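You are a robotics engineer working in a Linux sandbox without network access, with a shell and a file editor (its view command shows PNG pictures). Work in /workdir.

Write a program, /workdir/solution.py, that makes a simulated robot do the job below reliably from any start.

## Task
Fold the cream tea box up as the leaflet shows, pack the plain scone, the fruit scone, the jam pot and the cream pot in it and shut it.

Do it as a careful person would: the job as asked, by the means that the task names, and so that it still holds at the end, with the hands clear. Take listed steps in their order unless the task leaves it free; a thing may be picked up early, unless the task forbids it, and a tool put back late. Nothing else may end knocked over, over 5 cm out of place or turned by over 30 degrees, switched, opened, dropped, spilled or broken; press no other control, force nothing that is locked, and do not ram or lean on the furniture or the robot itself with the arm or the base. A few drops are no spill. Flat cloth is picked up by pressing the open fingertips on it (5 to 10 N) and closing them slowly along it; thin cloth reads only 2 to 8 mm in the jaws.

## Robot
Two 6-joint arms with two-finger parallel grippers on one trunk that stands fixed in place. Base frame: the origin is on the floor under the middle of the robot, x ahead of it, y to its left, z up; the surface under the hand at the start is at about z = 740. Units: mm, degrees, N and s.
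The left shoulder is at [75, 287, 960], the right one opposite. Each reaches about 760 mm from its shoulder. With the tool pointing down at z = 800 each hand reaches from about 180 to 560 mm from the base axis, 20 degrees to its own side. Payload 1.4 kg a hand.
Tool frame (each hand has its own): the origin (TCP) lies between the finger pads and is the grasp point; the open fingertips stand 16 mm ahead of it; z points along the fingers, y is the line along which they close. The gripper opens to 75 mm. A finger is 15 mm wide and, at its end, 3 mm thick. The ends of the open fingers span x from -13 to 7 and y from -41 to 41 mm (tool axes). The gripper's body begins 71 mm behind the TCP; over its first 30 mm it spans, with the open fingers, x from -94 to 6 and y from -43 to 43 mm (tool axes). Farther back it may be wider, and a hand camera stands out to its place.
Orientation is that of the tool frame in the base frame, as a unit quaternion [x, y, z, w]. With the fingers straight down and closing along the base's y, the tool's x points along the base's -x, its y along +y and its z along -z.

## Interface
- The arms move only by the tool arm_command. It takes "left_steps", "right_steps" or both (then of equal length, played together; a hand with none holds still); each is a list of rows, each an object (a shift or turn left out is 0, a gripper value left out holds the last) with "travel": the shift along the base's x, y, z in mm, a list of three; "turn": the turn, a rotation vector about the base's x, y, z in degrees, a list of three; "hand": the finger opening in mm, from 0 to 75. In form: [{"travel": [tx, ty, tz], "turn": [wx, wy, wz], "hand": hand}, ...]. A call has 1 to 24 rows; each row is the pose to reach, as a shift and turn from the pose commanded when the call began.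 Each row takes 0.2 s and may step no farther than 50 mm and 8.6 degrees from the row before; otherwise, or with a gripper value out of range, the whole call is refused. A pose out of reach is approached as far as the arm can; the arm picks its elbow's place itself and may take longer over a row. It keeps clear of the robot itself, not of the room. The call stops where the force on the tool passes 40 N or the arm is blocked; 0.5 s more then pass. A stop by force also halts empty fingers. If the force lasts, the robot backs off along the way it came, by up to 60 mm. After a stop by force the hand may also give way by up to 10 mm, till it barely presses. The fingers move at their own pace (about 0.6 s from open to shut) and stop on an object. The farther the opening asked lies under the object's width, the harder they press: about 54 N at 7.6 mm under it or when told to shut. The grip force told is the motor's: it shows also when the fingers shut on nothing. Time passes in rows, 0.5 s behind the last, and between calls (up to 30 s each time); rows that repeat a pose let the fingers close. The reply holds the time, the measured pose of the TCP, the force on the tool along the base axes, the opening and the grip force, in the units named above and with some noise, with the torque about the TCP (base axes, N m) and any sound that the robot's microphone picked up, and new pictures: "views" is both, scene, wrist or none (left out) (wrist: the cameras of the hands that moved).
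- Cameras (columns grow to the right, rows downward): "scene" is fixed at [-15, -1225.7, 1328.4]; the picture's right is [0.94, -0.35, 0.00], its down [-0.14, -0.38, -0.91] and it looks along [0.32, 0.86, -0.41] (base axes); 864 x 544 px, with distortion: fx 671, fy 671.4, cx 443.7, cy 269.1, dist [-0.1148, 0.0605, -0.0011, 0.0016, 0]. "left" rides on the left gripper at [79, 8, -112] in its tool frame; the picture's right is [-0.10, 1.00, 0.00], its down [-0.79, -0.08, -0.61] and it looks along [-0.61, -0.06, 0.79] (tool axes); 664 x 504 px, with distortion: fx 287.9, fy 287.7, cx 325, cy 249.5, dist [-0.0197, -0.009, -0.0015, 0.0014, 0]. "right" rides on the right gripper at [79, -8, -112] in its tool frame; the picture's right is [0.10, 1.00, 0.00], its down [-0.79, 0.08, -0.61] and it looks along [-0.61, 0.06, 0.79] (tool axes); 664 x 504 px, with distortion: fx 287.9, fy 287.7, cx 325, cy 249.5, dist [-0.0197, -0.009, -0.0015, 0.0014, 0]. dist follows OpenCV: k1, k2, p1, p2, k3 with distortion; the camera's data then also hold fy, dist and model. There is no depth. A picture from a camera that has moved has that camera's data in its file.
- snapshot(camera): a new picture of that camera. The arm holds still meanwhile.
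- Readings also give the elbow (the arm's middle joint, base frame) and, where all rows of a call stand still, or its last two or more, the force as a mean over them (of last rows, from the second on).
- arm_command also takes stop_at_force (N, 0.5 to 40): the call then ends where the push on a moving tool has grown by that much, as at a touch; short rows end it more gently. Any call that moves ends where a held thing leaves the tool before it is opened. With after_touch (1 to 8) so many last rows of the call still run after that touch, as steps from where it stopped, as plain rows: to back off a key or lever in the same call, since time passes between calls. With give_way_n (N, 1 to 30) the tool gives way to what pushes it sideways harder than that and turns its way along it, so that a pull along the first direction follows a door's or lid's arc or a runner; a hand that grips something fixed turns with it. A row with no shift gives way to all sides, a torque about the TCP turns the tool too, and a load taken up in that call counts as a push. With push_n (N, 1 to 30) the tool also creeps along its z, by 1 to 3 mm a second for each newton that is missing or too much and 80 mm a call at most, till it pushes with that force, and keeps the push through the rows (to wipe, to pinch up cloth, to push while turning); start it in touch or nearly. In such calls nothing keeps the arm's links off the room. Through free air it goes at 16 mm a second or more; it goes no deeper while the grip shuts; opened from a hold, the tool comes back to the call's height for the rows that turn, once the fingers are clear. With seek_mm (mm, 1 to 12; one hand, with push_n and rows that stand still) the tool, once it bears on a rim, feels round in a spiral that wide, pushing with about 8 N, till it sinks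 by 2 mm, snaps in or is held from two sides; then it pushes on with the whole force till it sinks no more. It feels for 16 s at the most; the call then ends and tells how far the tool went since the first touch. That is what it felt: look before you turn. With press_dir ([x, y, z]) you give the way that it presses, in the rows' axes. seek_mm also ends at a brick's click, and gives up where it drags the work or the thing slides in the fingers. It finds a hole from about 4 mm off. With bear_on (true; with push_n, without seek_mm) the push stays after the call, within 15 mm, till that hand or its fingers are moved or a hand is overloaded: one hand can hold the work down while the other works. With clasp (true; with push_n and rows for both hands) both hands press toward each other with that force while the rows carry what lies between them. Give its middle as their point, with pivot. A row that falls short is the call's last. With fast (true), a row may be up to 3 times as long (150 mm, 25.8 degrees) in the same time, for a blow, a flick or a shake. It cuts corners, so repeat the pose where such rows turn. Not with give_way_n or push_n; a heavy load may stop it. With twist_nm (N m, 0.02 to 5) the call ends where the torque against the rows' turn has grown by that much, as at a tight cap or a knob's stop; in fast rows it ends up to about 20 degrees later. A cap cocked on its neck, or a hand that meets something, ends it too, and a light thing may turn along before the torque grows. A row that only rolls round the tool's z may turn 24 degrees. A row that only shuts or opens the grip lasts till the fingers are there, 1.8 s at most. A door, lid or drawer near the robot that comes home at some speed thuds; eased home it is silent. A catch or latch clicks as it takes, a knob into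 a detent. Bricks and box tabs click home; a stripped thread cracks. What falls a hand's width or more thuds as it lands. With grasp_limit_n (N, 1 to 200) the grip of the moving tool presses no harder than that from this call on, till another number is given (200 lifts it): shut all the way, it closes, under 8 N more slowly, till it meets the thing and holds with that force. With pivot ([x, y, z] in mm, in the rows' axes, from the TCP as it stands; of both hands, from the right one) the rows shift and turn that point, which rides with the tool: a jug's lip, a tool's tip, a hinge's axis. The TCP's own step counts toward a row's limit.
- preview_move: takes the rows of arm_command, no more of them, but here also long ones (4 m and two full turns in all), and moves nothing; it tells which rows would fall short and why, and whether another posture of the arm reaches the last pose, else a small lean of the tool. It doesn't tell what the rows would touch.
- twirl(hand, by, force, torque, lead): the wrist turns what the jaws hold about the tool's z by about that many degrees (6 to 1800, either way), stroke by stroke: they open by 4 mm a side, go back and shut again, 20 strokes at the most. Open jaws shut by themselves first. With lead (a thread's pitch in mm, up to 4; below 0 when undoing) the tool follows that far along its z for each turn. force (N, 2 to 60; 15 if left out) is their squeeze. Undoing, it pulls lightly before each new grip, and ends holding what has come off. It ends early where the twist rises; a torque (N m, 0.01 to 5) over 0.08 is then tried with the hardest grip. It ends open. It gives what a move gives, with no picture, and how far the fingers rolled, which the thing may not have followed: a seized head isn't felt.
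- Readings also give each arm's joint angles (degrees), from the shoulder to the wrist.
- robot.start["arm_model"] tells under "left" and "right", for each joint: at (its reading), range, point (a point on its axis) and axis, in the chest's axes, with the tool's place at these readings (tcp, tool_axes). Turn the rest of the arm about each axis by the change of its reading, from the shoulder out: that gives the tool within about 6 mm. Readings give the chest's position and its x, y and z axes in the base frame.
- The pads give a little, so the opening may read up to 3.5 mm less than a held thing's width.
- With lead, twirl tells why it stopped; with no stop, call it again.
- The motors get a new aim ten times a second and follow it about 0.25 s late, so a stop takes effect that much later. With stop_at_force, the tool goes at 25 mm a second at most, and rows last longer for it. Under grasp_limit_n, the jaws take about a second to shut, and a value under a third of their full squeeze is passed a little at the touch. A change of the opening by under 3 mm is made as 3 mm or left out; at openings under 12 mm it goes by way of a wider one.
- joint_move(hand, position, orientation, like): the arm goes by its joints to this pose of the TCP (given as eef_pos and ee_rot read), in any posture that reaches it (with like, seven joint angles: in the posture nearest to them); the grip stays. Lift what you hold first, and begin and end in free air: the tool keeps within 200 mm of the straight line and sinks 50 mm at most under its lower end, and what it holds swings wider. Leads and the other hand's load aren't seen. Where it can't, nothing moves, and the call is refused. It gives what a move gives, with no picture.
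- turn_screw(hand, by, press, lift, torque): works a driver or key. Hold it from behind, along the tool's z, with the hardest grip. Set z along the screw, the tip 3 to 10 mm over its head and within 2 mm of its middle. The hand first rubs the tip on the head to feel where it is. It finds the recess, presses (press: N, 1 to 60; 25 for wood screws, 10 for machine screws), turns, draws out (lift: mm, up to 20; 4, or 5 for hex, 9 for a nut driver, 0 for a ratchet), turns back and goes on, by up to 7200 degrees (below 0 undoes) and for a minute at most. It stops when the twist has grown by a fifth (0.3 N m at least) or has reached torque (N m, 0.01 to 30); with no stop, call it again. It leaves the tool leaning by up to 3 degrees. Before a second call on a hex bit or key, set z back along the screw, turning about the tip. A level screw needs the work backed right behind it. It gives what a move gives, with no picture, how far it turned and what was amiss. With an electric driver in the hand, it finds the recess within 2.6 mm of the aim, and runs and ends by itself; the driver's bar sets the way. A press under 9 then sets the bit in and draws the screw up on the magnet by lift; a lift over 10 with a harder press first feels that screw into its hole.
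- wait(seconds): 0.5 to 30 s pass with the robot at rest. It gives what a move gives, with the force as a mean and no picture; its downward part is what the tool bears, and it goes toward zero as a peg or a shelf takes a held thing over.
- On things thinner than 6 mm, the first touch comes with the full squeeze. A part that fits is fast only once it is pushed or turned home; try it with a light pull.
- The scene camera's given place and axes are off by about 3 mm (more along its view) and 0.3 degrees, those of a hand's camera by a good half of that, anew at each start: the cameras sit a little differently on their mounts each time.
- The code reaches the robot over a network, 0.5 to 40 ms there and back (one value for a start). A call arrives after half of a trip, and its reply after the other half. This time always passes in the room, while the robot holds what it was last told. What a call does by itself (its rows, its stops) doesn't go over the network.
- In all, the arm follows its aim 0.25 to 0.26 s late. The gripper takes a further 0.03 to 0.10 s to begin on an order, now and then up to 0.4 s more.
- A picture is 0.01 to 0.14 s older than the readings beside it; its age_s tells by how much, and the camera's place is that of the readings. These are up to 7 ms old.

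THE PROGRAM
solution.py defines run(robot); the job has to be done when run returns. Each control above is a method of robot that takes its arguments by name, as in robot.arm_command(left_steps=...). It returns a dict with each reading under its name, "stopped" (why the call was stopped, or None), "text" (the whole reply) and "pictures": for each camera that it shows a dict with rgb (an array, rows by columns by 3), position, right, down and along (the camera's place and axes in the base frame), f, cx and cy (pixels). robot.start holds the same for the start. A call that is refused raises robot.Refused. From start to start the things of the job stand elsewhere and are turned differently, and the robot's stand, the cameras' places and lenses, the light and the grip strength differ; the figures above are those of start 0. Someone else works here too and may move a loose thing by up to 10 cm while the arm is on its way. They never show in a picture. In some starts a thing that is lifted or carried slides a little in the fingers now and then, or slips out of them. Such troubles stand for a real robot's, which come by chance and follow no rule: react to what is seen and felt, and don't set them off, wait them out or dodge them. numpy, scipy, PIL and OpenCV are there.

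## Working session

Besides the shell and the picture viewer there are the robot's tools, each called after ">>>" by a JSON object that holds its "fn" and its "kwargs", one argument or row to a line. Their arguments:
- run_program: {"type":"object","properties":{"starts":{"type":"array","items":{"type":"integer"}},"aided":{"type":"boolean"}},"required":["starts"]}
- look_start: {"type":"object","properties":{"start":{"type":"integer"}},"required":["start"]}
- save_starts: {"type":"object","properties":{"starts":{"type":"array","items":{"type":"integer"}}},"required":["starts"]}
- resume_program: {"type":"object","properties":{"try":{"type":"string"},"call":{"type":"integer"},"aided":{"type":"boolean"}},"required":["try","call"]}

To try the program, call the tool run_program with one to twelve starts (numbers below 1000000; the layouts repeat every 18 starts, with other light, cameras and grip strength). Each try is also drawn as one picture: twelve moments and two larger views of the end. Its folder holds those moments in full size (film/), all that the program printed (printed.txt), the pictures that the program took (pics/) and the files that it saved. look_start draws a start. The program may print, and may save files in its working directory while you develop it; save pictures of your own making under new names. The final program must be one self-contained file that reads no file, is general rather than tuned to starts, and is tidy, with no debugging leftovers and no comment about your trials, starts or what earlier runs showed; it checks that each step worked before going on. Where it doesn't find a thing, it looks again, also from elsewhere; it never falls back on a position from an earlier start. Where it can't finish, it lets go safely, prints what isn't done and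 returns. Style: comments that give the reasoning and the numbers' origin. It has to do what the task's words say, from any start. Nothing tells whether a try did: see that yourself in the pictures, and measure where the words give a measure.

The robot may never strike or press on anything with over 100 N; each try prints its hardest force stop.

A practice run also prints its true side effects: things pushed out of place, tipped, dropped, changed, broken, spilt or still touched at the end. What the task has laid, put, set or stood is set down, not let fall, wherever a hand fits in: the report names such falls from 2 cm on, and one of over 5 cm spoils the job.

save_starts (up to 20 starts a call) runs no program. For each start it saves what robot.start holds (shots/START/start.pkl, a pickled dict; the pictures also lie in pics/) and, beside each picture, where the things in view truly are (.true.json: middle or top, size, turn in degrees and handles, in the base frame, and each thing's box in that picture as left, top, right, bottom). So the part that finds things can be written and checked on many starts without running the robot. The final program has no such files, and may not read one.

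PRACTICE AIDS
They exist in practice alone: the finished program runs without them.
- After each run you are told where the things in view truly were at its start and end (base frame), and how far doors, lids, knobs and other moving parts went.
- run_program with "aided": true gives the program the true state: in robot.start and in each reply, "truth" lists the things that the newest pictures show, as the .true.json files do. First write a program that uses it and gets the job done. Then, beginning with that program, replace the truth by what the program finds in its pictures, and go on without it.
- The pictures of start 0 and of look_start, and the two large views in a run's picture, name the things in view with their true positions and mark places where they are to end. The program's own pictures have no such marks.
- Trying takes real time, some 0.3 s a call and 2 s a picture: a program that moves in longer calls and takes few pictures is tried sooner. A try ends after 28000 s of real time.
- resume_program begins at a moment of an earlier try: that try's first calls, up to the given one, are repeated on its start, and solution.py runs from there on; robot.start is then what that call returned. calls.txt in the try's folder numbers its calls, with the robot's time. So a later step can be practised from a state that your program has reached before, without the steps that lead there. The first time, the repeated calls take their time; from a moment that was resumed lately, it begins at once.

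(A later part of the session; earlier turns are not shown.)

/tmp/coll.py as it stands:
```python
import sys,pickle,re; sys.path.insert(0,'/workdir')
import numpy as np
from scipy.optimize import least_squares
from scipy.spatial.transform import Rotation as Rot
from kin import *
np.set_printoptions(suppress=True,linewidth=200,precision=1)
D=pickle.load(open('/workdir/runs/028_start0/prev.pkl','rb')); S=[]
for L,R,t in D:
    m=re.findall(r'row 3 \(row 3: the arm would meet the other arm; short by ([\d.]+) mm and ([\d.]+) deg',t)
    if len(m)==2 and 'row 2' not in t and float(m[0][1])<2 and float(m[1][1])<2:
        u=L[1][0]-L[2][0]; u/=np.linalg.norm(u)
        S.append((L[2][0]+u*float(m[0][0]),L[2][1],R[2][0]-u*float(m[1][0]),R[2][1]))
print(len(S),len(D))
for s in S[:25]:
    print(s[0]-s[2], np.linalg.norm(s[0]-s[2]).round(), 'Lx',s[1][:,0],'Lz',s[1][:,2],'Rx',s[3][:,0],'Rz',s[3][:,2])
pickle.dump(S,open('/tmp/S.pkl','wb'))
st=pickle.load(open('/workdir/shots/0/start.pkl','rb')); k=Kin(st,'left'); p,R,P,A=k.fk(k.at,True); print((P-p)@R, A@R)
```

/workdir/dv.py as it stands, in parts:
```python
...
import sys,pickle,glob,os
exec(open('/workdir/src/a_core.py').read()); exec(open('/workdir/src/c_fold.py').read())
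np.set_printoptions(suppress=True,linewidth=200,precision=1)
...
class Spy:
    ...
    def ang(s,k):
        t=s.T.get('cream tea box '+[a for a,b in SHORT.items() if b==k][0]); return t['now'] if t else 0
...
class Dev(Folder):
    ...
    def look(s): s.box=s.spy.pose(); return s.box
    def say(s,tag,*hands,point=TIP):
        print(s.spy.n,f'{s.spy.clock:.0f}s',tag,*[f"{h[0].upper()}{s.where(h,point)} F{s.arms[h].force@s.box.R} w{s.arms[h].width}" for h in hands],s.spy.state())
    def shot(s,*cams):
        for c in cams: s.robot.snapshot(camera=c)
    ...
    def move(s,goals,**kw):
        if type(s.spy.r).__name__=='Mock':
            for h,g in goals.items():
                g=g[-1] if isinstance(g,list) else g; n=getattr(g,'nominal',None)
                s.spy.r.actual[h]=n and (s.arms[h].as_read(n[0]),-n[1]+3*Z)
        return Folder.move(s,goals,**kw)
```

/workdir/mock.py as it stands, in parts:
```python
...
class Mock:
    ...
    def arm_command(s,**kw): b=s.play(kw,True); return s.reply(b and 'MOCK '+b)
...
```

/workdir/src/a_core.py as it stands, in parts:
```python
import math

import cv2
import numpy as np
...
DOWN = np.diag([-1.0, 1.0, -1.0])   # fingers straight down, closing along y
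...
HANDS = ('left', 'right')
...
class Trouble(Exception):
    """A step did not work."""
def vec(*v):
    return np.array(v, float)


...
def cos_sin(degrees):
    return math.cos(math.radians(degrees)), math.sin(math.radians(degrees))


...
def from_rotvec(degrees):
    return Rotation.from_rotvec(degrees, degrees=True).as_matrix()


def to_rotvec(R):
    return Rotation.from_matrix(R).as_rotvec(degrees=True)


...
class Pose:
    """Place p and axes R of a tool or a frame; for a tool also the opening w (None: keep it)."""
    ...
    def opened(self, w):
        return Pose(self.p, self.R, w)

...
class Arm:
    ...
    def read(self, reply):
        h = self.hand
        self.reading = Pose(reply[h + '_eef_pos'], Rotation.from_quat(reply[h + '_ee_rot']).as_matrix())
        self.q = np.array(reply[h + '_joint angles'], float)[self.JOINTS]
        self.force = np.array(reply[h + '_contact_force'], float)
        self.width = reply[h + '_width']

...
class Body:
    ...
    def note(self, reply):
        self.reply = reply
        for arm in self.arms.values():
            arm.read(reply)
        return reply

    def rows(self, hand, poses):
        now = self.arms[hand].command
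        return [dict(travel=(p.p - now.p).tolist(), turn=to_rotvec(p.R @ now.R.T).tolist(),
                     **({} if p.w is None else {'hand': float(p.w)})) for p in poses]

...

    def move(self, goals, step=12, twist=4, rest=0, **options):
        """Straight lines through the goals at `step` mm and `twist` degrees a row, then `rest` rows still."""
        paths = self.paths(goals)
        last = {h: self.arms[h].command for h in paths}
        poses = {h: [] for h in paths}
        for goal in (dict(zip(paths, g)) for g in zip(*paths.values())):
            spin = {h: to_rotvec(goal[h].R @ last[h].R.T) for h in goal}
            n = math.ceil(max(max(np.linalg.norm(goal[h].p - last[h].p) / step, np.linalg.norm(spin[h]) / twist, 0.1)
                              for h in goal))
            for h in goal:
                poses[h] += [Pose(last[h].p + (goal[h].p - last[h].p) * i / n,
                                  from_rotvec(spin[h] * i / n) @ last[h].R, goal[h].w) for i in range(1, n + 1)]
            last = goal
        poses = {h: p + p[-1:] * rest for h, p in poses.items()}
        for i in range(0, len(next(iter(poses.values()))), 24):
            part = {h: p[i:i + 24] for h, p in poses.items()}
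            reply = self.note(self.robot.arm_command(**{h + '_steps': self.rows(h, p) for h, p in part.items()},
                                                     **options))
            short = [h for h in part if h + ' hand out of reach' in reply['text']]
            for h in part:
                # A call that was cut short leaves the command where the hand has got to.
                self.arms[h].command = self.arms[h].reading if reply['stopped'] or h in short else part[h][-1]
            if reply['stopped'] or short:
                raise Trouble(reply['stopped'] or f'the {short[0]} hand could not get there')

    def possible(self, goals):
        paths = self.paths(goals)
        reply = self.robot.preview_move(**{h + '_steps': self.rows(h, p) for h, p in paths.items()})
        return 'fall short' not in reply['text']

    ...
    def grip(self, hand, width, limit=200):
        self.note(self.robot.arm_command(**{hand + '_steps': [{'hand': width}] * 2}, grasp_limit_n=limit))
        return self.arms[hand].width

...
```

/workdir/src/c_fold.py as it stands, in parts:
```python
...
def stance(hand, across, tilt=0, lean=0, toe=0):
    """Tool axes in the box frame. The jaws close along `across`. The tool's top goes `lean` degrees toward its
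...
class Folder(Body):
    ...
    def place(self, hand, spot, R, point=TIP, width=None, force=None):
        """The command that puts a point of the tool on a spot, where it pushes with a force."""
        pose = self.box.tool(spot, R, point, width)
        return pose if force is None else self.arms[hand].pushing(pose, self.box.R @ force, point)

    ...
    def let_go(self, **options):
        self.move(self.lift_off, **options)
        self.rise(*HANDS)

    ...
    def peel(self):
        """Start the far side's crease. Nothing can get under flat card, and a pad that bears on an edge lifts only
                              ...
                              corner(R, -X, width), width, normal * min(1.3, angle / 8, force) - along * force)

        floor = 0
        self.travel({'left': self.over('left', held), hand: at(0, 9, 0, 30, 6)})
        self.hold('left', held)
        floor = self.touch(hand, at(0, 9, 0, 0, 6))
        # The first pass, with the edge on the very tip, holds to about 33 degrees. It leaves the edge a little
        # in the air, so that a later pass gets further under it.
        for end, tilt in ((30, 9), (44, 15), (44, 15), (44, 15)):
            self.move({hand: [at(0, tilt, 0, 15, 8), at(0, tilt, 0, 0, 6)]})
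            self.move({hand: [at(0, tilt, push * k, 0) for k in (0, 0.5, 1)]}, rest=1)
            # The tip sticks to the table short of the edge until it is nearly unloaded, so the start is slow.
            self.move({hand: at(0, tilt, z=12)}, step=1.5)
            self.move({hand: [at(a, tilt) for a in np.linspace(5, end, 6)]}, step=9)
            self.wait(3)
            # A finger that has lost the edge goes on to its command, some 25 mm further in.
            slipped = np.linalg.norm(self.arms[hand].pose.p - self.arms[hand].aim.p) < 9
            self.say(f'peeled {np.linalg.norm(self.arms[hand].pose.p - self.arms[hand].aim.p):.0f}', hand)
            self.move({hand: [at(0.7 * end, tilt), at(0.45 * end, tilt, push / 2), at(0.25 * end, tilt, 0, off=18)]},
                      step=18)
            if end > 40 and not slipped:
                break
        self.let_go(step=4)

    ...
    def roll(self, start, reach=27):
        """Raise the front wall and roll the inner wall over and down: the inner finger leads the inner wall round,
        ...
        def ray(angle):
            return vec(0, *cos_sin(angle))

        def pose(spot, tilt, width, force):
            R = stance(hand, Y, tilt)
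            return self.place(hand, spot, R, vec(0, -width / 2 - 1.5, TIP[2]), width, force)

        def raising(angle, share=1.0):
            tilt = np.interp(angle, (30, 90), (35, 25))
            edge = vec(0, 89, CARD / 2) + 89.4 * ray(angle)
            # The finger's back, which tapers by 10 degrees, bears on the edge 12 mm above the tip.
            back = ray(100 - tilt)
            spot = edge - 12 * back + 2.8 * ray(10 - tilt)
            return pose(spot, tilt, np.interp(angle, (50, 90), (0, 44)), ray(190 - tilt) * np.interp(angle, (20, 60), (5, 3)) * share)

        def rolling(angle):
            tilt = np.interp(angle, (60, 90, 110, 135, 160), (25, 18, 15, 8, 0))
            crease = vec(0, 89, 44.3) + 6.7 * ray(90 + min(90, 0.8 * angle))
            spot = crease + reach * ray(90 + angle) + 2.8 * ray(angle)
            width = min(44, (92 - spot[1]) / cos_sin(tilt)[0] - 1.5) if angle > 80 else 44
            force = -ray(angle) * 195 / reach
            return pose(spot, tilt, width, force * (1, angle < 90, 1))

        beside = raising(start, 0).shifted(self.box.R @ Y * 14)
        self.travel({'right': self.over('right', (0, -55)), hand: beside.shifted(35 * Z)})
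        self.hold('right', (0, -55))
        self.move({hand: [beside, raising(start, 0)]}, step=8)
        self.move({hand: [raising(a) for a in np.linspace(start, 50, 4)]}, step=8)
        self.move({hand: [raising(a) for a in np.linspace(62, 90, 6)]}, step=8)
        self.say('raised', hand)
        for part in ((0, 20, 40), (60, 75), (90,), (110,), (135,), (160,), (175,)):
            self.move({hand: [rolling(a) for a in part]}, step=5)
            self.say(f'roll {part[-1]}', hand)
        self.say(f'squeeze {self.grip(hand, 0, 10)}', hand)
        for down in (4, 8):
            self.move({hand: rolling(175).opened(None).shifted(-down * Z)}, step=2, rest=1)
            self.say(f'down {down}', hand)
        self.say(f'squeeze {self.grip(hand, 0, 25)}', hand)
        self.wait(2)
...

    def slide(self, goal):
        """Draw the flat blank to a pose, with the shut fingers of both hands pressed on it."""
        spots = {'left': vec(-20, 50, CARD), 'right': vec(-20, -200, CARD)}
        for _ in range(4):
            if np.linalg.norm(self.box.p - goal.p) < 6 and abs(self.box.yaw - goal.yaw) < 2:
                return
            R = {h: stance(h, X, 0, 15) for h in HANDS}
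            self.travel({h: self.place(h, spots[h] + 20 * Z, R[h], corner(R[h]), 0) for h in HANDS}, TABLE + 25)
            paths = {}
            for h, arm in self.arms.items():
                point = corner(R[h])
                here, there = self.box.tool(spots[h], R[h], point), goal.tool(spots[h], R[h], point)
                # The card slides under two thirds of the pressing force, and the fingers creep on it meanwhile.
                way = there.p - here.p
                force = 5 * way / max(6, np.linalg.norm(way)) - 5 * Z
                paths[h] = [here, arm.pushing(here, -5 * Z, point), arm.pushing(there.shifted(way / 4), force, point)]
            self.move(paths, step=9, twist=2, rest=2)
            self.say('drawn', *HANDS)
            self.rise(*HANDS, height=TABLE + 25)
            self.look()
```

```bash
cd /workdir
head -12 runs/056_start0/printed.txt | cut -c1-150
python3 - <<'E'
s=open('src/c_fold.py').read()
a=s.index("        for part in ((0, 20, 40)"); b=s.index("    def slide(self")
s=s[:a]+'''        self.move({hand: [rolling(a) for a in (0, 20, 40, 60, 75, 90, 105, 120, 135)]}, step=5)
        self.say('rolled', hand)
        # The tabs are longer than the wall is high: the inner wall swings in a little raised, then is drawn down.
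        def astride(z, width=None, y=85.6):
            return self.place(hand, vec(0, y, z), DOWN, width=width)

        self.move({hand: [astride(23, 24, 81), astride(25, 17, 84)]}, step=3)
        self.say('swung', hand)
        for z in (26, 29, 32):
            self.move({hand: astride(z)})
            self.say(f'squeeze {z} {self.grip(hand, 0, 12)}', hand)
            if self.arms[hand].width < 11:
                break
        for down in (4, 7, 10, 13):
            self.move({hand: astride(z - down)}, step=2, rest=1)
            self.say(f'down {down}', hand)
        self.say(f'squeeze {self.grip(hand, 0, 25)}', hand)
        self.move({hand: astride(z - 6)})
        self.grip(hand, 50)
        self.say('open', hand)
        self.let_go()

'''+s[b:]
open('src/c_fold.py','w').write(s)
E
cat > solution.py <<'E'
def run(robot):
    exec(open('/workdir/dv.py').read(),globals())
    d=Dev(robot); A=lambda k,m=0:max(m,d.spy.ang(k)); real=type(robot).__name__!='Mock'
    d.roll(A('FW',10)); d.look(); d.say('rolled'); d.shot('scene','left')
E
python3 mock.py 397 26 -1 2>&1 | grep -v '^[0-9]'
```

```text
12 31s peeled 4 R[-58.7  -1.3 118.3] F[-2.  -1.5  0.4] w45.2 box[397.  26.] -1.1 z745 tilt3 LS=2
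18 46s peeled 7 R[-37.5  -3.  158.1] F[-4.3 -0.9 -0.2] w45.4 box[424.  26.] -2.5 z805 tilt47 RS=4 LS=46 FW=3 BW=12
24 62s peeled 8 R[-38.   -3.2 156.7] F[-3.9 -0.4 -0.5] w45.4 box[424.  26.] -2.5 z805 tilt47 RS=4 LS=46 FW=3 BW=12
30 79s peeled 8 R[-37.4  -5.3 156.2] F[-2.7 -0.6 -0.7] w45.4 box[424.  25.] -1.7 z804 tilt47 RS=5 LS=46 FW=3 BW=14
33 86s A box[398.  25.] -1.7 LS=18
40 110s held L[50.9 60.8 15. ] F[ 7.5  0.5 10.4] w60.3 box[397.  26.] -1.1 LS=147 LFE=-28 LBE=-28
43 116s far box[397.  26.] -1.1 LS=87 LFE=-13 LBE=-13
47 122s grasp 2.2 L[85.3 36.8 20.1] F[-2.6  0.8  0.9] w2.2 box[399.  25.] -1.1 LS=90 LFE=-13 LBE=-13
56 142s B box[398.  23.] -1.1 RS=17 LS=87 LFE=-13 LBE=-13?
63 165s held R[-54.  -60.1  20.7] F[-5.  -0.8  8.4] w59.9 box[398.  23.] -0.6 RS=142 LS=87 RFE=-18 LFE=-13 RBE=-18 LBE=-13
66 170s near box[398.  23.] -0.6 RS=84 LS=87 RFE=-6 LFE=-13 RBE=-6 LBE=-13?
73 182s turn 142 L[-62.4  63.9  12.2] F[ 2.1  0.4 -0.1] w0.0 box[398.  23.] -0.6 RS=83 LS=87 RFE=145 LFE=-13? RBE=-6 LBE=-13
worst [12. 99.  3.] time 29.700000000000006
```

>>> {"fn": "resume_program", "kwargs": {
  "try": "056_start0",
  "call": 101,
  "aided": true
}}

```text
start 0: the program ran to its end; ended at 281 s after 22 calls; force stops 0; side effects: tea carton inner is still touched; picture: runs/057_start0/film.png
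truly, at the start (base frame, mm): cream tea box middle [443.0, 8.0, 741.0], turned 176.0 degrees; plain scone middle [447.0, 347.0, 760.0], turned 157.0 degrees; cream tea box inside top [442.0, 6.0, 743.0], turned 176.0 degrees; fruit scone middle [530.0, 312.0, 760.0], turned -163.0 degrees; jam pot middle [465.0, -460.0, 760.0], turned 110.0 degrees; cream pot middle [380.0, -490.0, 759.0], turned 110.0 degrees; cream tea box right back ear middle [330.0, -95.0, 741.0], turned to 0.0 degrees (shut 90.0, open 0.0); cream tea box right lid wing middle [333.0, -205.0, 741.0], turned to 0.0 degrees (shut 90.0, open 0.0); cream tea box right front ear middle [344.0, 127.0, 741.0], turned to -0.0 degrees (shut 90.0, open 0.0); cream tea box right side middle [337.0, 15.0, 741.0], turned to 0.0 degrees (shut 90.0, open 0.0); cream tea box lid middle [429.0, -208.0, 741.0], turned to 0.0 degrees (shut 90.0, open 0.0); cream tea box back wall middle [436.0, -103.0, 741.0], turned to -0.0 degrees (shut 90.0, open 0.0); cream tea box front wall middle [450.0, 118.0, 741.0], turned to -0.0 degrees (shut 90.0, open 0.0); cream tea box wall top middle [451.0, 143.0, 741.0], turned to 0.0 degrees (shut 90.0, open 0.0); cream tea box lid flap middle [423.0, -309.0, 741.0], turned to 0.0 degrees (shut 90.0, open 0.0); cream tea box inner wall middle [453.0, 168.0, 741.0], turned to 0.0 degrees (shut 90.0, open 0.0)
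truly, at the end (base frame, mm): cream tea box middle [394.0, 5.0, 741.0], turned 180.0 degrees; plain scone middle [447.0, 347.0, 760.0], turned 157.0 degrees; cream tea box inside top [394.0, 4.0, 743.0], turned 180.0 degrees; fruit scone middle [530.0, 312.0, 760.0], turned -163.0 degrees; jam pot middle [465.0, -460.0, 760.0], turned 110.0 degrees; cream pot middle [380.0, -490.0, 759.0], turned 110.0 degrees; cream tea box inner wall middle [394.0, 104.0, 802.0], turned to 1.6 degrees (shut 90.0, open 0.0); cream tea box wall top middle [394.0, 116.0, 781.0], turned to 59.9 degrees (shut 90.0, open 0.0); cream tea box front wall middle [394.0, 106.0, 760.0], turned to 57.9 degrees (shut 90.0, open 0.0); cream tea box right front ear middle [335.0, 93.0, 765.0], turned to 85.8 degrees (shut 90.0, open 0.0); cream tea box left front ear middle [452.0, 92.0, 764.0], turned to 87.2 degrees (shut 90.0, open 0.0); cream tea box left side middle [479.0, 5.0, 763.0], turned to 87.2 degrees (shut 90.0, open 0.0); cream tea box back wall middle [394.0, -105.0, 741.0], turned to -0.0 degrees (shut 90.0, open 0.0); cream tea box right side middle [308.0, 5.0, 763.0], turned to 84.6 degrees (shut 90.0, open 0.0); cream tea box left back ear middle [484.0, -104.0, 763.0], turned to -12.9 degrees (shut 90.0, open 0.0); cream tea box right back ear middle [305.0, -104.0, 763.0], turned to -6.1 degrees (shut 90.0, open 0.0)
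truly, parts that move: cream tea box right back ear turns from 90 (shut) to 0 (open) degrees: 0 at the start, -17.9 to 1.6 on the way, -6.1 at the end; cream tea box right lid wing turns from 90 (shut) to 0 (open) degrees: 0 at the start, 0 to 3.6 on the way, 1.3 at the end; cream tea box right front ear turns from 90 (shut) to 0 (open) degrees: -0 at the start, -17.9 to 144.9 on the way, 85.8 at the end; cream tea box right side turns from 90 (shut) to 0 (open) degrees: 0 at the start, 0 to 142.4 on the way, 84.6 at the end; cream tea box lid turns from 90 (shut) to 0 (open) degrees: 0 at the start, -0.3 to 0 on the way, -0.3 at the end; cream tea box back wall turns from 90 (shut) to 0 (open) degrees: -0 at the start, -1.7 to 13.8 on the way, -0 at the end; cream tea box front wall turns from 90 (shut) to 0 (open) degrees: -0 at the start, -0 to 90.9 on the way, 57.9 at the end; cream tea box wall top turns from 90 (shut) to 0 (open) degrees: 0 at the start, 0 to 99.2 on the way, 59.9 at the end
7 258s raised L[ -0.9 104.6  73.5] F[ 3.4  1.2 -1.4] w44.1 box[398.  25.] -0.6 RS=84 LS=87 RFE=89 LFE=89 RBE=-6 LBE=-13 FW=88 WT=7 IW=6
8 262s rolled L[-4.9 75.  37.9] F[ 1.5  3.2 29.5] w29.3 box[398.  25.] -0.6 RS=86 LS=87 RFE=98 LFE=98 RBE=-6 LBE=-13 FW=91 WT=72 IW=12
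9 264s swung L[-3.1 80.5 39.6] F[ 2.7  0.3 23.6] w18.5 box[398.  25.] -0.6 RS=89 LS=89 RFE=98 LFE=98 RBE=-6 LBE=-13 FW=91 WT=84 IW=12
11 270s squeeze 26 8.1 L[-2.4 83.3 40.3] F[ 3.4  0.5 23.7] w8.1 box[398.  25.] -0.6 RS=90 LS=90 RFE=94 LFE=94 RBE=-6 LBE=-13 FW=91 WT=95 IW=4
12 271s down 4 L[-4.  83.9 38.9] F[ 2.6  2.1 28.1] w7.9 box[398.  25.] -0.6 RS=90 LS=90 RFE=94 LFE=94 RBE=-6 LBE=-13 FW=91 WT=96 IW=4
13 272s down 7 L[-4.5 84.6 36.9] F[ 2.7  0.8 29.7] w7.9 box[398.  25.] -0.6 RS=90 LS=90 RFE=94 LFE=94 RBE=-6 LBE=-13 FW=91 WT=96 IW=4
14 274s down 10 L[-5.5 84.7 34.5] F[ 2.1  1.1 32.2] w7.9 box[398.  25.] -0.6 RS=90 LS=90 RFE=94 LFE=94 RBE=-6 LBE=-13 FW=91 WT=96 IW=4
15 275s down 13 L[-5.7 85.2 34. ] F[ 3.8  0.8 37.6] w7.9 box[398.  25.] -0.6 RS=90 LS=90 RFE=94 LFE=94 RBE=-6 LBE=-13 FW=91 WT=96 IW=4
16 276s squeeze 6.5 L[-5.8 85.6 33.8] F[ 0.6  2.8 38.8] w6.5 box[398.  25.] -0.6 RS=91 LS=91 RFE=94 LFE=94 RBE=-6 LBE=-13 FW=91 WT=97 IW=3
18 278s open L[ -5.7 102.7  36.9] F[ 4.7  5.9 29.6] w49.5 box[398.  25.] -0.6 RS=91 LS=91 RFE=94 LFE=94 RBE=-6 LBE=-13 FW=91 WT=99 IW=8
20 281s rolled box[394.   5.] 0.0 RS=85 LS=87 RFE=86 LFE=87 RBE=-6 LBE=-13 FW=58 WT=60 IW=2
```

```bash
cd /workdir; python3 - <<'E'
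s=open('src/c_fold.py').read()
a=s.index("        def rolling(angle)"); b=s.index("        beside = raising(start, 0)")
s=s[:a]+'''        def rolling(angle):
            tilt = np.interp(angle, (60, 90, 135), (25, 20, 8))
            crease = vec(0, 89, 44.3) + 6.7 * ray(90 + min(90, 0.8 * angle))
            spot = crease + reach * ray(90 + angle) + 2.8 * ray(angle)
            # The outer finger passes the top of the front wall 10 mm off, then closes in on it.
            behind = np.interp(angle, (90, 118), (101, 92))
            width = min(50, (behind - spot[1]) / cos_sin(tilt)[0] - 1.5) if angle > 60 else 50
            return pose(spot, tilt, width, -ray(angle) * 195 / reach * (1, angle < 90, 1))

'''+s[b:]
s=s.replace("np.interp(angle, (50, 90), (0, 44))","np.interp(angle, (50, 90), (0, 50))")
s=s.replace('''        self.move({hand: [rolling(a) for a in (0, 20, 40, 60, 75, 90, 105, 120, 135)]}, step=5)
''','''        self.move({hand: [rolling(a) for a in range(0, 91, 15)]}, step=5)
        self.say('level', hand)
        # The jaws answer sooner than the arm, so each opening is given one row late.
        self.move({hand: [rolling(min(a, 135)).opened(rolling(a - 7.5).w) for a in np.arange(97.5, 143, 7.5)]})
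''')
s=s.replace('''            # A finger that has lost the edge goes on to its command, some 25 mm further in.
            slipped = np.linalg.norm(self.arms[hand].pose.p - self.arms[hand].aim.p) < 9
            self.say(f'peeled {np.linalg.norm(self.arms[hand].pose.p - self.arms[hand].aim.p):.0f}', hand)
''',"            self.say('peeled', hand)\n").replace('''            if end > 40 and not slipped:
                break
''','').replace("((30, 9), (44, 15), (44, 15), (44, 15))","((27, 9), (44, 15))")
open('src/c_fold.py','w').write(s)
E
python3 mock.py 397 26 -1 2>&1 | grep -v '^[0-9]'
```

```text
worst [12. 99.  3.] time 31.000000000000004
```

>>> {"fn": "resume_program", "kwargs": {
  "try": "056_start0",
  "call": 101,
  "aided": true
}}

```text
start 0: the program crashed; ended at 264 s after 9 calls; force stops 0; side effects: tea carton is still touched; tea carton front is still touched; tea carton inner is still touched; picture: runs/058_start0/film.png
truly, at the start (base frame, mm): cream tea box middle [443.0, 8.0, 741.0], turned 176.0 degrees; plain scone middle [447.0, 347.0, 760.0], turned 157.0 degrees; cream tea box inside top [442.0, 6.0, 743.0], turned 176.0 degrees; fruit scone middle [530.0, 312.0, 760.0], turned -163.0 degrees; jam pot middle [465.0, -460.0, 760.0], turned 110.0 degrees; cream pot middle [380.0, -490.0, 759.0], turned 110.0 degrees; cream tea box right back ear middle [330.0, -95.0, 741.0], turned to 0.0 degrees (shut 90.0, open 0.0); cream tea box right lid wing middle [333.0, -205.0, 741.0], turned to 0.0 degrees (shut 90.0, open 0.0); cream tea box right front ear middle [344.0, 127.0, 741.0], turned to -0.0 degrees (shut 90.0, open 0.0); cream tea box right side middle [337.0, 15.0, 741.0], turned to 0.0 degrees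 (shut 90.0, open 0.0); cream tea box lid middle [429.0, -208.0, 741.0], turned to 0.0 degrees (shut 90.0, open 0.0); cream tea box back wall middle [436.0, -103.0, 741.0], turned to -0.0 degrees (shut 90.0, open 0.0); cream tea box front wall middle [450.0, 118.0, 741.0], turned to -0.0 degrees (shut 90.0, open 0.0); cream tea box wall top middle [451.0, 143.0, 741.0], turned to 0.0 degrees (shut 90.0, open 0.0); cream tea box lid flap middle [423.0, -309.0, 741.0], turned to 0.0 degrees (shut 90.0, open 0.0); cream tea box inner wall middle [453.0, 168.0, 741.0], turned to 0.0 degrees (shut 90.0, open 0.0)
truly, at the end (base frame, mm): cream tea box middle [398.0, 25.0, 741.0], turned 179.0 degrees; plain scone middle [447.0, 347.0, 760.0], turned 157.0 degrees; cream tea box inside top [398.0, 23.0, 743.0], turned 179.0 degrees; fruit scone middle [530.0, 312.0, 760.0], turned -163.0 degrees; jam pot middle [465.0, -460.0, 760.0], turned 110.0 degrees; cream pot middle [380.0, -490.0, 759.0], turned 110.0 degrees; cream tea box wall top middle [399.0, 114.0, 785.0], turned to 86.1 degrees (shut 90.0, open 0.0); cream tea box inner wall middle [399.0, 94.0, 773.0], turned to 44.1 degrees (shut 90.0, open 0.0); cream tea box front wall middle [399.0, 116.0, 763.0], turned to 85.6 degrees (shut 90.0, open 0.0); cream tea box back wall middle [397.0, -86.0, 742.0], turned to 0.2 degrees (shut 90.0, open 0.0); cream tea box right front ear middle [342.0, 112.0, 763.0], turned to 89.3 degrees (shut 90.0, open 0.0); cream tea box left front ear middle [456.0, 110.0, 763.0], turned to 89.3 degrees (shut 90.0, open 0.0); cream tea box right back ear middle [310.0, -84.0, 763.0], turned to -6.1 degrees (shut 90.0, open 0.0); cream tea box right side middle [314.0, 26.0, 763.0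], turned to 89.9 degrees (shut 90.0, open 0.0); cream tea box left back ear middle [486.0, -85.0, 763.0], turned to -12.9 degrees (shut 90.0, open 0.0); cream tea box left side middle [482.0, 24.0, 763.0], turned to 89.9 degrees (shut 90.0, open 0.0)
truly, parts that move: cream tea box right back ear turns from 90 (shut) to 0 (open) degrees: 0 at the start, -6.1 to 0 on the way, -6.1 at the end; cream tea box right lid wing turns from 90 (shut) to 0 (open) degrees: 0 at the start, 0 to 1.3 on the way, 1.3 at the end; cream tea box right front ear turns from 90 (shut) to 0 (open) degrees: -0 at the start, -0 to 89.5 on the way, 89.3 at the end; cream tea box right side turns from 90 (shut) to 0 (open) degrees: 0 at the start, 0 to 89.9 on the way, 89.9 at the end; cream tea box lid turns from 90 (shut) to 0 (open) degrees: 0 at the start, -0.2 to 0 on the way, -0.2 at the end; cream tea box back wall turns from 90 (shut) to 0 (open) degrees: -0 at the start, -0 to 0.2 on the way, 0.2 at the end; cream tea box front wall turns from 90 (shut) to 0 (open) degrees: -0 at the start, -0 to 88.5 on the way, 85.6 at the end; cream tea box wall top turns from 90 (shut) to 0 (open) degrees: 0 at the start, 0 to 86.1 on the way, 86.1 at the end
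7 258s raised L[ -0.5 107.1  72.1] F[ 3.5  1.1 -1.3] w50.0 box[398.  25.] -0.6 RS=84 LS=87 RFE=89 LFE=89 RBE=-6 LBE=-13 FW=88 WT=7 IW=6
8 262s level L[ 0.4 80.7 38.3] F[ 0.7 -0.7  5. ] w45.5 box[398.  25.] -0.6 RS=87 LS=87 RFE=90 LFE=89 RBE=-6 LBE=-13 FW=83 WT=82 IW=12
   ! 9 arm_command ['stopped in row 7 (left hand): the held thing left the tool; the commanded pose is now the measured one']
Traceback (most recent call last):
  File "solution.py", line 4, in run
    d.roll(A('FW',10)); d.look(); d.say('rolled'); d.shot('scene','left')
    ~~~~~~^^^^^^^^^^^^
  File "<string>", line 231, in roll
  File "<string>", line 56, in move
  File "<string>", line 223, in move
<run_path>.Trouble: stopped in row 7 (left hand): the held thing left the tool; the commanded pose is now the measured one
```

```bash
cd /workdir; python3 - <<'E'
s=open('src/a_core.py').read()
a=s.index("    def move(self, goals"); b=s.index("    def possible(self")
s=s[:a]+'''    def move(self, goals, step=12, twist=4, rest=0, carrying=False):
        """Straight lines through the goals at `step` mm and `twist` degrees a row, then `rest` rows still."""
        poses = {h: p + p[-1:] * rest for h, p in self.cut(self.paths(goals), step, twist).items()}
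        while any(poses.values()):
            part = {h: p[:24] for h, p in poses.items()}
            reply = self.note(self.robot.arm_command(**{h + '_steps': self.rows(h, p) for h, p in part.items()}))
            stopped, short = reply['stopped'], [h for h in part if h + ' hand out of reach' in reply['text']]
            for h in part:
                # A call that was cut short leaves the command where the hand has got to.
                self.arms[h].command = self.arms[h].reading if stopped or h in short else part[h][-1]
            if stopped and 'left the tool' in stopped and not carrying:
                # Card that touched both fingers for a moment counts as a held thing; the move goes on.
                row = int(re.search(r'stopped in row (\\d+)', reply['text']).group(1))
                poses = self.cut({h: p[row - 1:] for h, p in poses.items()}, step, twist)
            elif stopped or short:
                raise Trouble(stopped or f'the {short[0]} hand could not get there')
            else:
                poses = {h: p[24:] for h, p in poses.items()}

    def cut(self, paths, step, twist):
        """The paths, from the present commands on, cut into rows."""
        last = {h: self.arms[h].command for h in paths}
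        poses = {h: [] for h in paths}
        for goal in (dict(zip(paths, g)) for g in zip(*paths.values())):
            spin = {h: to_rotvec(goal[h].R @ last[h].R.T) for h in goal}
            n = math.ceil(max(max(np.linalg.norm(goal[h].p - last[h].p) / step, np.linalg.norm(spin[h]) / twist, 0.1)
                              for h in goal) - 1e-6)
            for h in goal:
                poses[h] += [Pose(last[h].p + (goal[h].p - last[h].p) * i / n,
                                  from_rotvec(spin[h] * i / n) @ last[h].R, goal[h].w) for i in range(1, n + 1)]
            last = goal
        return poses

'''+s[b:]
s=s.replace("import math\n","import math\nimport re\n")
open('src/a_core.py','w').write(s)
s=open('src/c_fold.py').read()
s=s.replace("self.say('rolled', hand)","self.say('rolled', hand, 'right')")
open('src/c_fold.py','w').write(s)
E
python3 mock.py 397 26 -1 2>&1 | grep -v '^[0-9]'
```

```text
worst [12. 99.  3.] time 31.000000000000004
```

>>> {"fn": "resume_program", "kwargs": {
  "try": "056_start0",
  "call": 101,
  "aided": true
}}

```text
start 0: the program ran to its end; ended at 285 s after 29 calls; force stops 0; side effects: none; picture: runs/059_start0/film.png
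truly, at the start (base frame, mm): cream tea box middle [443.0, 8.0, 741.0], turned 176.0 degrees; plain scone middle [447.0, 347.0, 760.0], turned 157.0 degrees; cream tea box inside top [442.0, 6.0, 743.0], turned 176.0 degrees; fruit scone middle [530.0, 312.0, 760.0], turned -163.0 degrees; jam pot middle [465.0, -460.0, 760.0], turned 110.0 degrees; cream pot middle [380.0, -490.0, 759.0], turned 110.0 degrees; cream tea box right back ear middle [330.0, -95.0, 741.0], turned to 0.0 degrees (shut 90.0, open 0.0); cream tea box right lid wing middle [333.0, -205.0, 741.0], turned to 0.0 degrees (shut 90.0, open 0.0); cream tea box right front ear middle [344.0, 127.0, 741.0], turned to -0.0 degrees (shut 90.0, open 0.0); cream tea box right side middle [337.0, 15.0, 741.0], turned to 0.0 degrees (shut 90.0, open 0.0); cream tea box lid middle [429.0, -208.0, 741.0], turned to 0.0 degrees (shut 90.0, open 0.0); cream tea box back wall middle [436.0, -103.0, 741.0], turned to -0.0 degrees (shut 90.0, open 0.0); cream tea box front wall middle [450.0, 118.0, 741.0], turned to -0.0 degrees (shut 90.0, open 0.0); cream tea box wall top middle [451.0, 143.0, 741.0], turned to 0.0 degrees (shut 90.0, open 0.0); cream tea box lid flap middle [423.0, -309.0, 741.0], turned to 0.0 degrees (shut 90.0, open 0.0); cream tea box inner wall middle [453.0, 168.0, 741.0], turned to 0.0 degrees (shut 90.0, open 0.0)
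truly, at the end (base frame, mm): cream tea box middle [398.0, 27.0, 741.0], turned 179.0 degrees; plain scone middle [447.0, 347.0, 760.0], turned 157.0 degrees; cream tea box inside top [398.0, 25.0, 743.0], turned 179.0 degrees; fruit scone middle [530.0, 312.0, 760.0], turned -163.0 degrees; jam pot middle [465.0, -460.0, 760.0], turned 110.0 degrees; cream pot middle [380.0, -490.0, 759.0], turned 110.0 degrees; cream tea box inner wall middle [400.0, 123.0, 792.0], turned to 49.9 degrees (shut 90.0, open 0.0); cream tea box wall top middle [400.0, 143.0, 778.0], turned to 50.4 degrees (shut 90.0, open 0.0); cream tea box front wall middle [400.0, 130.0, 758.0], turned to 50.7 degrees (shut 90.0, open 0.0); cream tea box right front ear middle [341.0, 116.0, 765.0], turned to 85.9 degrees (shut 90.0, open 0.0); cream tea box left front ear middle [458.0, 113.0, 764.0], turned to 87.2 degrees (shut 90.0, open 0.0); cream tea box left side middle [483.0, 26.0, 763.0], turned to 87.2 degrees (shut 90.0, open 0.0); cream tea box right side middle [312.0, 28.0, 763.0], turned to 84.7 degrees (shut 90.0, open 0.0); cream tea box left back ear middle [487.0, -84.0, 763.0], turned to -12.9 degrees (shut 90.0, open 0.0); cream tea box back wall middle [397.0, -84.0, 742.0], turned to 0.0 degrees (shut 90.0, open 0.0); cream tea box right back ear middle [308.0, -82.0, 763.0], turned to -6.1 degrees (shut 90.0, open 0.0)
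truly, parts that move: cream tea box right back ear turns from 90 (shut) to 0 (open) degrees: 0 at the start, -6.1 to 0 on the way, -6.1 at the end; cream tea box right lid wing turns from 90 (shut) to 0 (open) degrees: 0 at the start, 0 to 1.3 on the way, 1.3 at the end; cream tea box right front ear turns from 90 (shut) to 0 (open) degrees: -0 at the start, -0 to 90.3 on the way, 85.9 at the end; cream tea box right side turns from 90 (shut) to 0 (open) degrees: 0 at the start, 0 to 89.8 on the way, 84.7 at the end; cream tea box lid turns from 90 (shut) to 0 (open) degrees: 0 at the start, -0.2 to 0 on the way, -0 at the end; cream tea box back wall turns from 90 (shut) to 0 (open) degrees: -0 at the start, -0 to 2.1 on the way, 0 at the end; cream tea box front wall turns from 90 (shut) to 0 (open) degrees: -0 at the start, -0 to 89.6 on the way, 50.7 at the end; cream tea box wall top turns from 90 (shut) to 0 (open) degrees: 0 at the start, 0 to 95.1 on the way, 50.4 at the end
7 258s raised L[ -1.1 108.2  71.4] F[-2.2  2.1 -0.3] w50.0 box[398.  25.] -0.6 RS=84 LS=87 RFE=89 LFE=89 RBE=-6 LBE=-13 FW=88 WT=7 IW=6
8 262s level L[ 0.2 80.7 38.5] F[-0.1 -0.5  5.5] w45.5 box[398.  25.] -0.6 RS=86 LS=87 RFE=90 LFE=89 RBE=-6 LBE=-13 FW=84 WT=81 IW=12
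   ! 9 arm_command ['stopped in row 7 (left hand): the held thing left the tool; the commanded pose is now the measured one']
10 265s rolled L[-0.6 78.7 22.3] F[-0.4 -0.6  4.9] w28.1 R[ -3.3 -50.    3.2] F[ 1.1 -3.  11.3] w0.0 box[398.  25.] -0.6 RS=90 LS=90 RFE=90 LFE=89 RBE=-6 LBE=-13 FW=88 WT=95 IW=41
   ! 11 arm_command ['stopped in row 4 (left hand): the held thing left the tool; the commanded pose is now the measured one']
12 268s swung L[-0.6 81.9 25. ] F[-0.2  0.9  0.4] w15.3 box[398.  25.] -1.1 z743 tilt1 RS=89 LS=89 RFE=90 LFE=90 RBE=-6 LBE=-13 FW=89 WT=87 IW=75
14 270s squeeze 26 14.9 L[-0.9 82.5 26.1] F[ 2.1 -1.8 -0.3] w14.9 box[398.  26.] -0.6 z743 tilt1 RS=89 LS=89 RFE=90 LFE=90 RBE=-6 LBE=-13 FW=88 WT=84 IW=80
16 271s squeeze 29 14.9 L[-1.1 83.1 27.1] F[ 1.7 -0.8 -2. ] w14.9 box[398.  26.] -0.6 z743 tilt1 RS=89 LS=89 RFE=90 LFE=90 RBE=-6 LBE=-13 FW=88 WT=84 IW=80
18 273s squeeze 32 14.8 L[-0.9 83.1 29.9] F[ 0.5  0.1 -2.6] w14.8 box[398.  26.] -0.6 z745 tilt2 RS=89 LS=89 RFE=90 LFE=90 RBE=-6 LBE=-13 FW=88 WT=83 IW=81 BW=2
19 274s down 4 L[-0.7 83.2 29.1] F[-1.  -0.8 -0.6] w14.8 box[398.  26.] -0.6 z745 tilt2 RS=89 LS=89 RFE=90 LFE=90 RBE=-6 LBE=-13 FW=88 WT=83 IW=81 BW=2
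20 275s down 7 L[-0.2 83.4 26.4] F[ 4.  -1.8  0. ] w14.9 box[398.  26.] -0.6 z743 tilt1 RS=89 LS=89 RFE=90 LFE=90 RBE=-6 LBE=-13 FW=88 WT=83 IW=81
21 276s down 10 L[ 0.  83.8 23.7] F[-1.7  0.2  2.2] w14.9 box[399.  25.] -1.1 RS=88 LS=89 RFE=90 LFE=90 RBE=-6 LBE=-13 FW=88 WT=83 IW=81
22 278s down 13 L[-0.4 83.6 22.7] F[-2.3  1.2  5.6] w14.9 box[399.  25.] -0.6 RS=88 LS=89 RFE=90 LFE=90 RBE=-6 LBE=-13 FW=88 WT=83 IW=82
23 278s squeeze 14.2 L[-0.5 83.1 22.8] F[-2.   0.5  5.9] w14.2 box[399.  25.] -0.6 RS=88 LS=88 RFE=90 LFE=90 RBE=-6 LBE=-13 FW=90 WT=79 IW=86
25 281s open L[ 0.1 84.1 26.4] F[ 2.4 -1.8  0.7] w50.0 box[399.  27.] -1.1 RS=88 LS=88 RFE=89 LFE=89 RBE=-6 LBE=-13 FW=84 WT=67 IW=64
27 284s rolled box[398.  27.] -0.6 RS=85 LS=87 RFE=86 LFE=87 RBE=-6 LBE=-13 FW=51 WT=50 IW=50
```

```bash
cd /workdir
python3 - <<'E'
s=open('src/a_core.py').read()
s=s.replace('''            for h in part:
                # A call that was cut short leaves the command where the hand has got to.
                self.arms[h].command = self.arms[h].reading if stopped or h in short else part[h][-1]
''','''            aims = {h: part[h][-1] if h in part else arm.command for h, arm in self.arms.items()}
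            for h, arm in self.arms.items():
                # A call that was cut short leaves the command where the hand has got to, a stop that of both hands.
                arm.command = arm.reading if stopped or h in short else aims[h]
''').replace('''                poses = self.cut({h: p[row - 1:] for h, p in poses.items()}, step, twist)
''','''                left = len(next(iter(poses.values()))) - row + 1
                poses = self.cut({h: poses[h][-left:] if h in poses else [aims[h].opened(None)] * left for h in HANDS},
                                 step, twist)
''')
open('src/a_core.py','w').write(s)
s=open('src/c_fold.py').read()
a=s.index("        self.move({hand: [astride(23, 24, 81)"); b=s.index("    def slide(self")
s=s[:a]+'''        self.move({hand: [astride(18, 29, 79), astride(9, 29, 79)]}, step=4, rest=1)
        self.say('deep', hand, 'right')
        self.move({hand: astride(9, 22, 82)})
        for limit in (15, 30, 200):
            self.say(f'squeeze {limit} {self.grip(hand, 0, limit)}', hand)
        if self.arms[hand].width > 11:
            for k in range(3):
                self.move({hand: [self.place(hand, vec(0, 84, 10), stance(hand, Y, t)) for t in (8, -8, 0)]}, rest=1)
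                self.say('rock', hand)
        self.move({hand: astride(5)})
        self.say('down', hand)
        self.move({hand: astride(12)})
        self.grip(hand, 50)
        self.say('open', hand)
        self.let_go()

'''+s[b:]
open('src/c_fold.py','w').write(s)
E
python3 mock.py 397 26 -1 2>&1 | grep -v '^[0-9]'
```

```text
worst [11. 99.  3.] time 28.599999999999994
```

>>> {"fn": "resume_program", "kwargs": {
  "try": "056_start0",
  "call": 101,
  "aided": true
}}

```text
start 0: the program ran to its end; ended at 279 s after 23 calls; force stops 0; side effects: none; picture: runs/060_start0/film.png
truly, at the start (base frame, mm): cream tea box middle [443.0, 8.0, 741.0], turned 176.0 degrees; plain scone middle [447.0, 347.0, 760.0], turned 157.0 degrees; cream tea box inside top [442.0, 6.0, 743.0], turned 176.0 degrees; fruit scone middle [530.0, 312.0, 760.0], turned -163.0 degrees; jam pot middle [465.0, -460.0, 760.0], turned 110.0 degrees; cream pot middle [380.0, -490.0, 759.0], turned 110.0 degrees; cream tea box right back ear middle [330.0, -95.0, 741.0], turned to 0.0 degrees (shut 90.0, open 0.0); cream tea box right lid wing middle [333.0, -205.0, 741.0], turned to 0.0 degrees (shut 90.0, open 0.0); cream tea box right front ear middle [344.0, 127.0, 741.0], turned to -0.0 degrees (shut 90.0, open 0.0); cream tea box right side middle [337.0, 15.0, 741.0], turned to 0.0 degrees (shut 90.0, open 0.0); cream tea box lid middle [429.0, -208.0, 741.0], turned to 0.0 degrees (shut 90.0, open 0.0); cream tea box back wall middle [436.0, -103.0, 741.0], turned to -0.0 degrees (shut 90.0, open 0.0); cream tea box front wall middle [450.0, 118.0, 741.0], turned to -0.0 degrees (shut 90.0, open 0.0); cream tea box wall top middle [451.0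, 143.0, 741.0], turned to 0.0 degrees (shut 90.0, open 0.0); cream tea box lid flap middle [423.0, -309.0, 741.0], turned to 0.0 degrees (shut 90.0, open 0.0); cream tea box inner wall middle [453.0, 168.0, 741.0], turned to 0.0 degrees (shut 90.0, open 0.0)
truly, at the end (base frame, mm): cream tea box middle [398.0, 25.0, 741.0], turned 179.0 degrees; plain scone middle [447.0, 347.0, 760.0], turned 157.0 degrees; cream tea box inside top [398.0, 23.0, 743.0], turned 179.0 degrees; fruit scone middle [530.0, 312.0, 760.0], turned -163.0 degrees; jam pot middle [465.0, -460.0, 760.0], turned 110.0 degrees; cream pot middle [380.0, -490.0, 759.0], turned 110.0 degrees; cream tea box wall top middle [399.0, 111.0, 785.0], turned to 75.9 degrees (shut 90.0, open 0.0); cream tea box inner wall middle [399.0, 107.0, 765.0], turned to 102.9 degrees (shut 90.0, open 0.0); cream tea box front wall middle [399.0, 114.0, 763.0], turned to 89.5 degrees (shut 90.0, open 0.0); cream tea box right front ear middle [342.0, 112.0, 764.0], turned to 89.5 degrees (shut 90.0, open 0.0); cream tea box left front ear middle [457.0, 110.0, 764.0], turned to 89.5 degrees (shut 90.0, open 0.0); cream tea box back wall middle [397.0, -86.0, 742.0], turned to 0.3 degrees (shut 90.0, open 0.0); cream tea box right back ear middle [309.0, -84.0, 763.0], turned to -6.1 degrees (shut 90.0, open 0.0); cream tea box right side middle [313.0, 26.0, 763.0], turned to 88.3 degrees (shut 90.0, open 0.0); cream tea box left back ear middle [487.0, -85.0, 763.0], turned to -12.9 degrees (shut 90.0, open 0.0); cream tea box left side middle [483.0, 24.0, 763.0], turned to 88.3 degrees (shut 90.0, open 0.0)
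truly, parts that move: cream tea box right back ear turns from 90 (shut) to 0 (open) degrees: 0 at the start, -6.1 to 0 on the way, -6.1 at the end; cream tea box right lid wing turns from 90 (shut) to 0 (open) degrees: 0 at the start, 0 to 1.3 on the way, 1.3 at the end; cream tea box right front ear turns from 90 (shut) to 0 (open) degrees: -0 at the start, -0 to 89.7 on the way, 89.5 at the end; cream tea box right side turns from 90 (shut) to 0 (open) degrees: 0 at the start, 0 to 90 on the way, 88.3 at the end; cream tea box lid turns from 90 (shut) to 0 (open) degrees: 0 at the start, -0.3 to 0 on the way, -0.3 at the end; cream tea box back wall turns from 90 (shut) to 0 (open) degrees: -0 at the start, -0 to 0.3 on the way, 0.3 at the end; cream tea box front wall turns from 90 (shut) to 0 (open) degrees: -0 at the start, -0 to 90.2 on the way, 89.5 at the end; cream tea box wall top turns from 90 (shut) to 0 (open) degrees: 0 at the start, 0 to 97.5 on the way, 75.9 at the end
7 258s raised L[ -0.2 107.7  72.1] F[-1.5  2.3 -1.1] w50.0 box[398.  25.] -0.6 RS=84 LS=87 RFE=89 LFE=89 RBE=-6 LBE=-13 FW=88 WT=7 IW=6
8 262s level L[ 0.3 80.7 38. ] F[ 0.8 -1.   4.8] w45.5 box[398.  25.] -0.6 RS=87 LS=87 RFE=89 LFE=89 RBE=-6 LBE=-13 FW=82 WT=83 IW=12
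   ! 9 arm_command ['stopped in row 7 (left hand): the held thing left the tool; the commanded pose is now the measured one']
   ! 10 arm_command ['stopped in row 4 (left hand): the held thing left the tool; the commanded pose is now the measured one']
11 267s rolled L[-0.  77.2 21.5] F[ 3.3 -2.7  2.3] w29.2 R[-10.2 -56.7  -6.5] F[ 1.   0.2 31.4] w0.0 box[398.  25.] -0.6 RS=90 LS=90 RFE=90 LFE=90 RBE=-6 LBE=-13 FW=88 WT=96 IW=40
12 269s deep L[-0.6 76.1 12.4] F[ 0.4 -1.3  5. ] w29.3 R[-10.3 -56.6  -6.5] F[ 2.6 -0.9 32.4] w0.0 box[398.  25.] -0.6 RS=90 LS=90 RFE=90 LFE=90 RBE=-6 LBE=-13 FW=88 WT=98 IW=50
14 271s squeeze 15 21.2 L[-0.3 80.3 12. ] F[ 2.4 -1.6  7.4] w21.2 box[398.  25.] -0.6 RS=90 LS=90 RFE=90 LFE=90 RBE=-6 LBE=-13 FW=88 WT=96 IW=63
15 272s squeeze 30 18.7 L[-0.7 80.1 12.3] F[ 3.9 -1.1  7.2] w18.7 box[398.  25.] -0.6 RS=89 LS=89 RFE=90 LFE=90 RBE=-6 LBE=-13 FW=89 WT=86 IW=76
16 273s squeeze 200 8.5 L[-1.  84.4 11.6] F[-2.1  1.9  6.2] w8.5 box[398.  25.] -0.6 RS=88 LS=88 RFE=90 LFE=90 RBE=-6 LBE=-13 FW=90 WT=73 IW=108
17 274s down L[-0.7 86.2 11.3] F[ 3.4 -2.3 13.3] w8.5 box[398.  25.] -0.6 RS=88 LS=88 RFE=90 LFE=90 RBE=-6 LBE=-13 FW=90 WT=73 IW=108
19 276s open L[-1.3 86.6 11.4] F[-0.8  0.6 -0.2] w49.7 box[398.  25.] -0.6 RS=88 LS=88 RFE=90 LFE=90 RBE=-6 LBE=-13 FW=90 WT=75 IW=104
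21 279s rolled box[398.  25.] -0.6 RS=88 LS=88 RFE=90 LFE=90 RBE=-6 LBE=-13 FW=90 WT=76 IW=103
```

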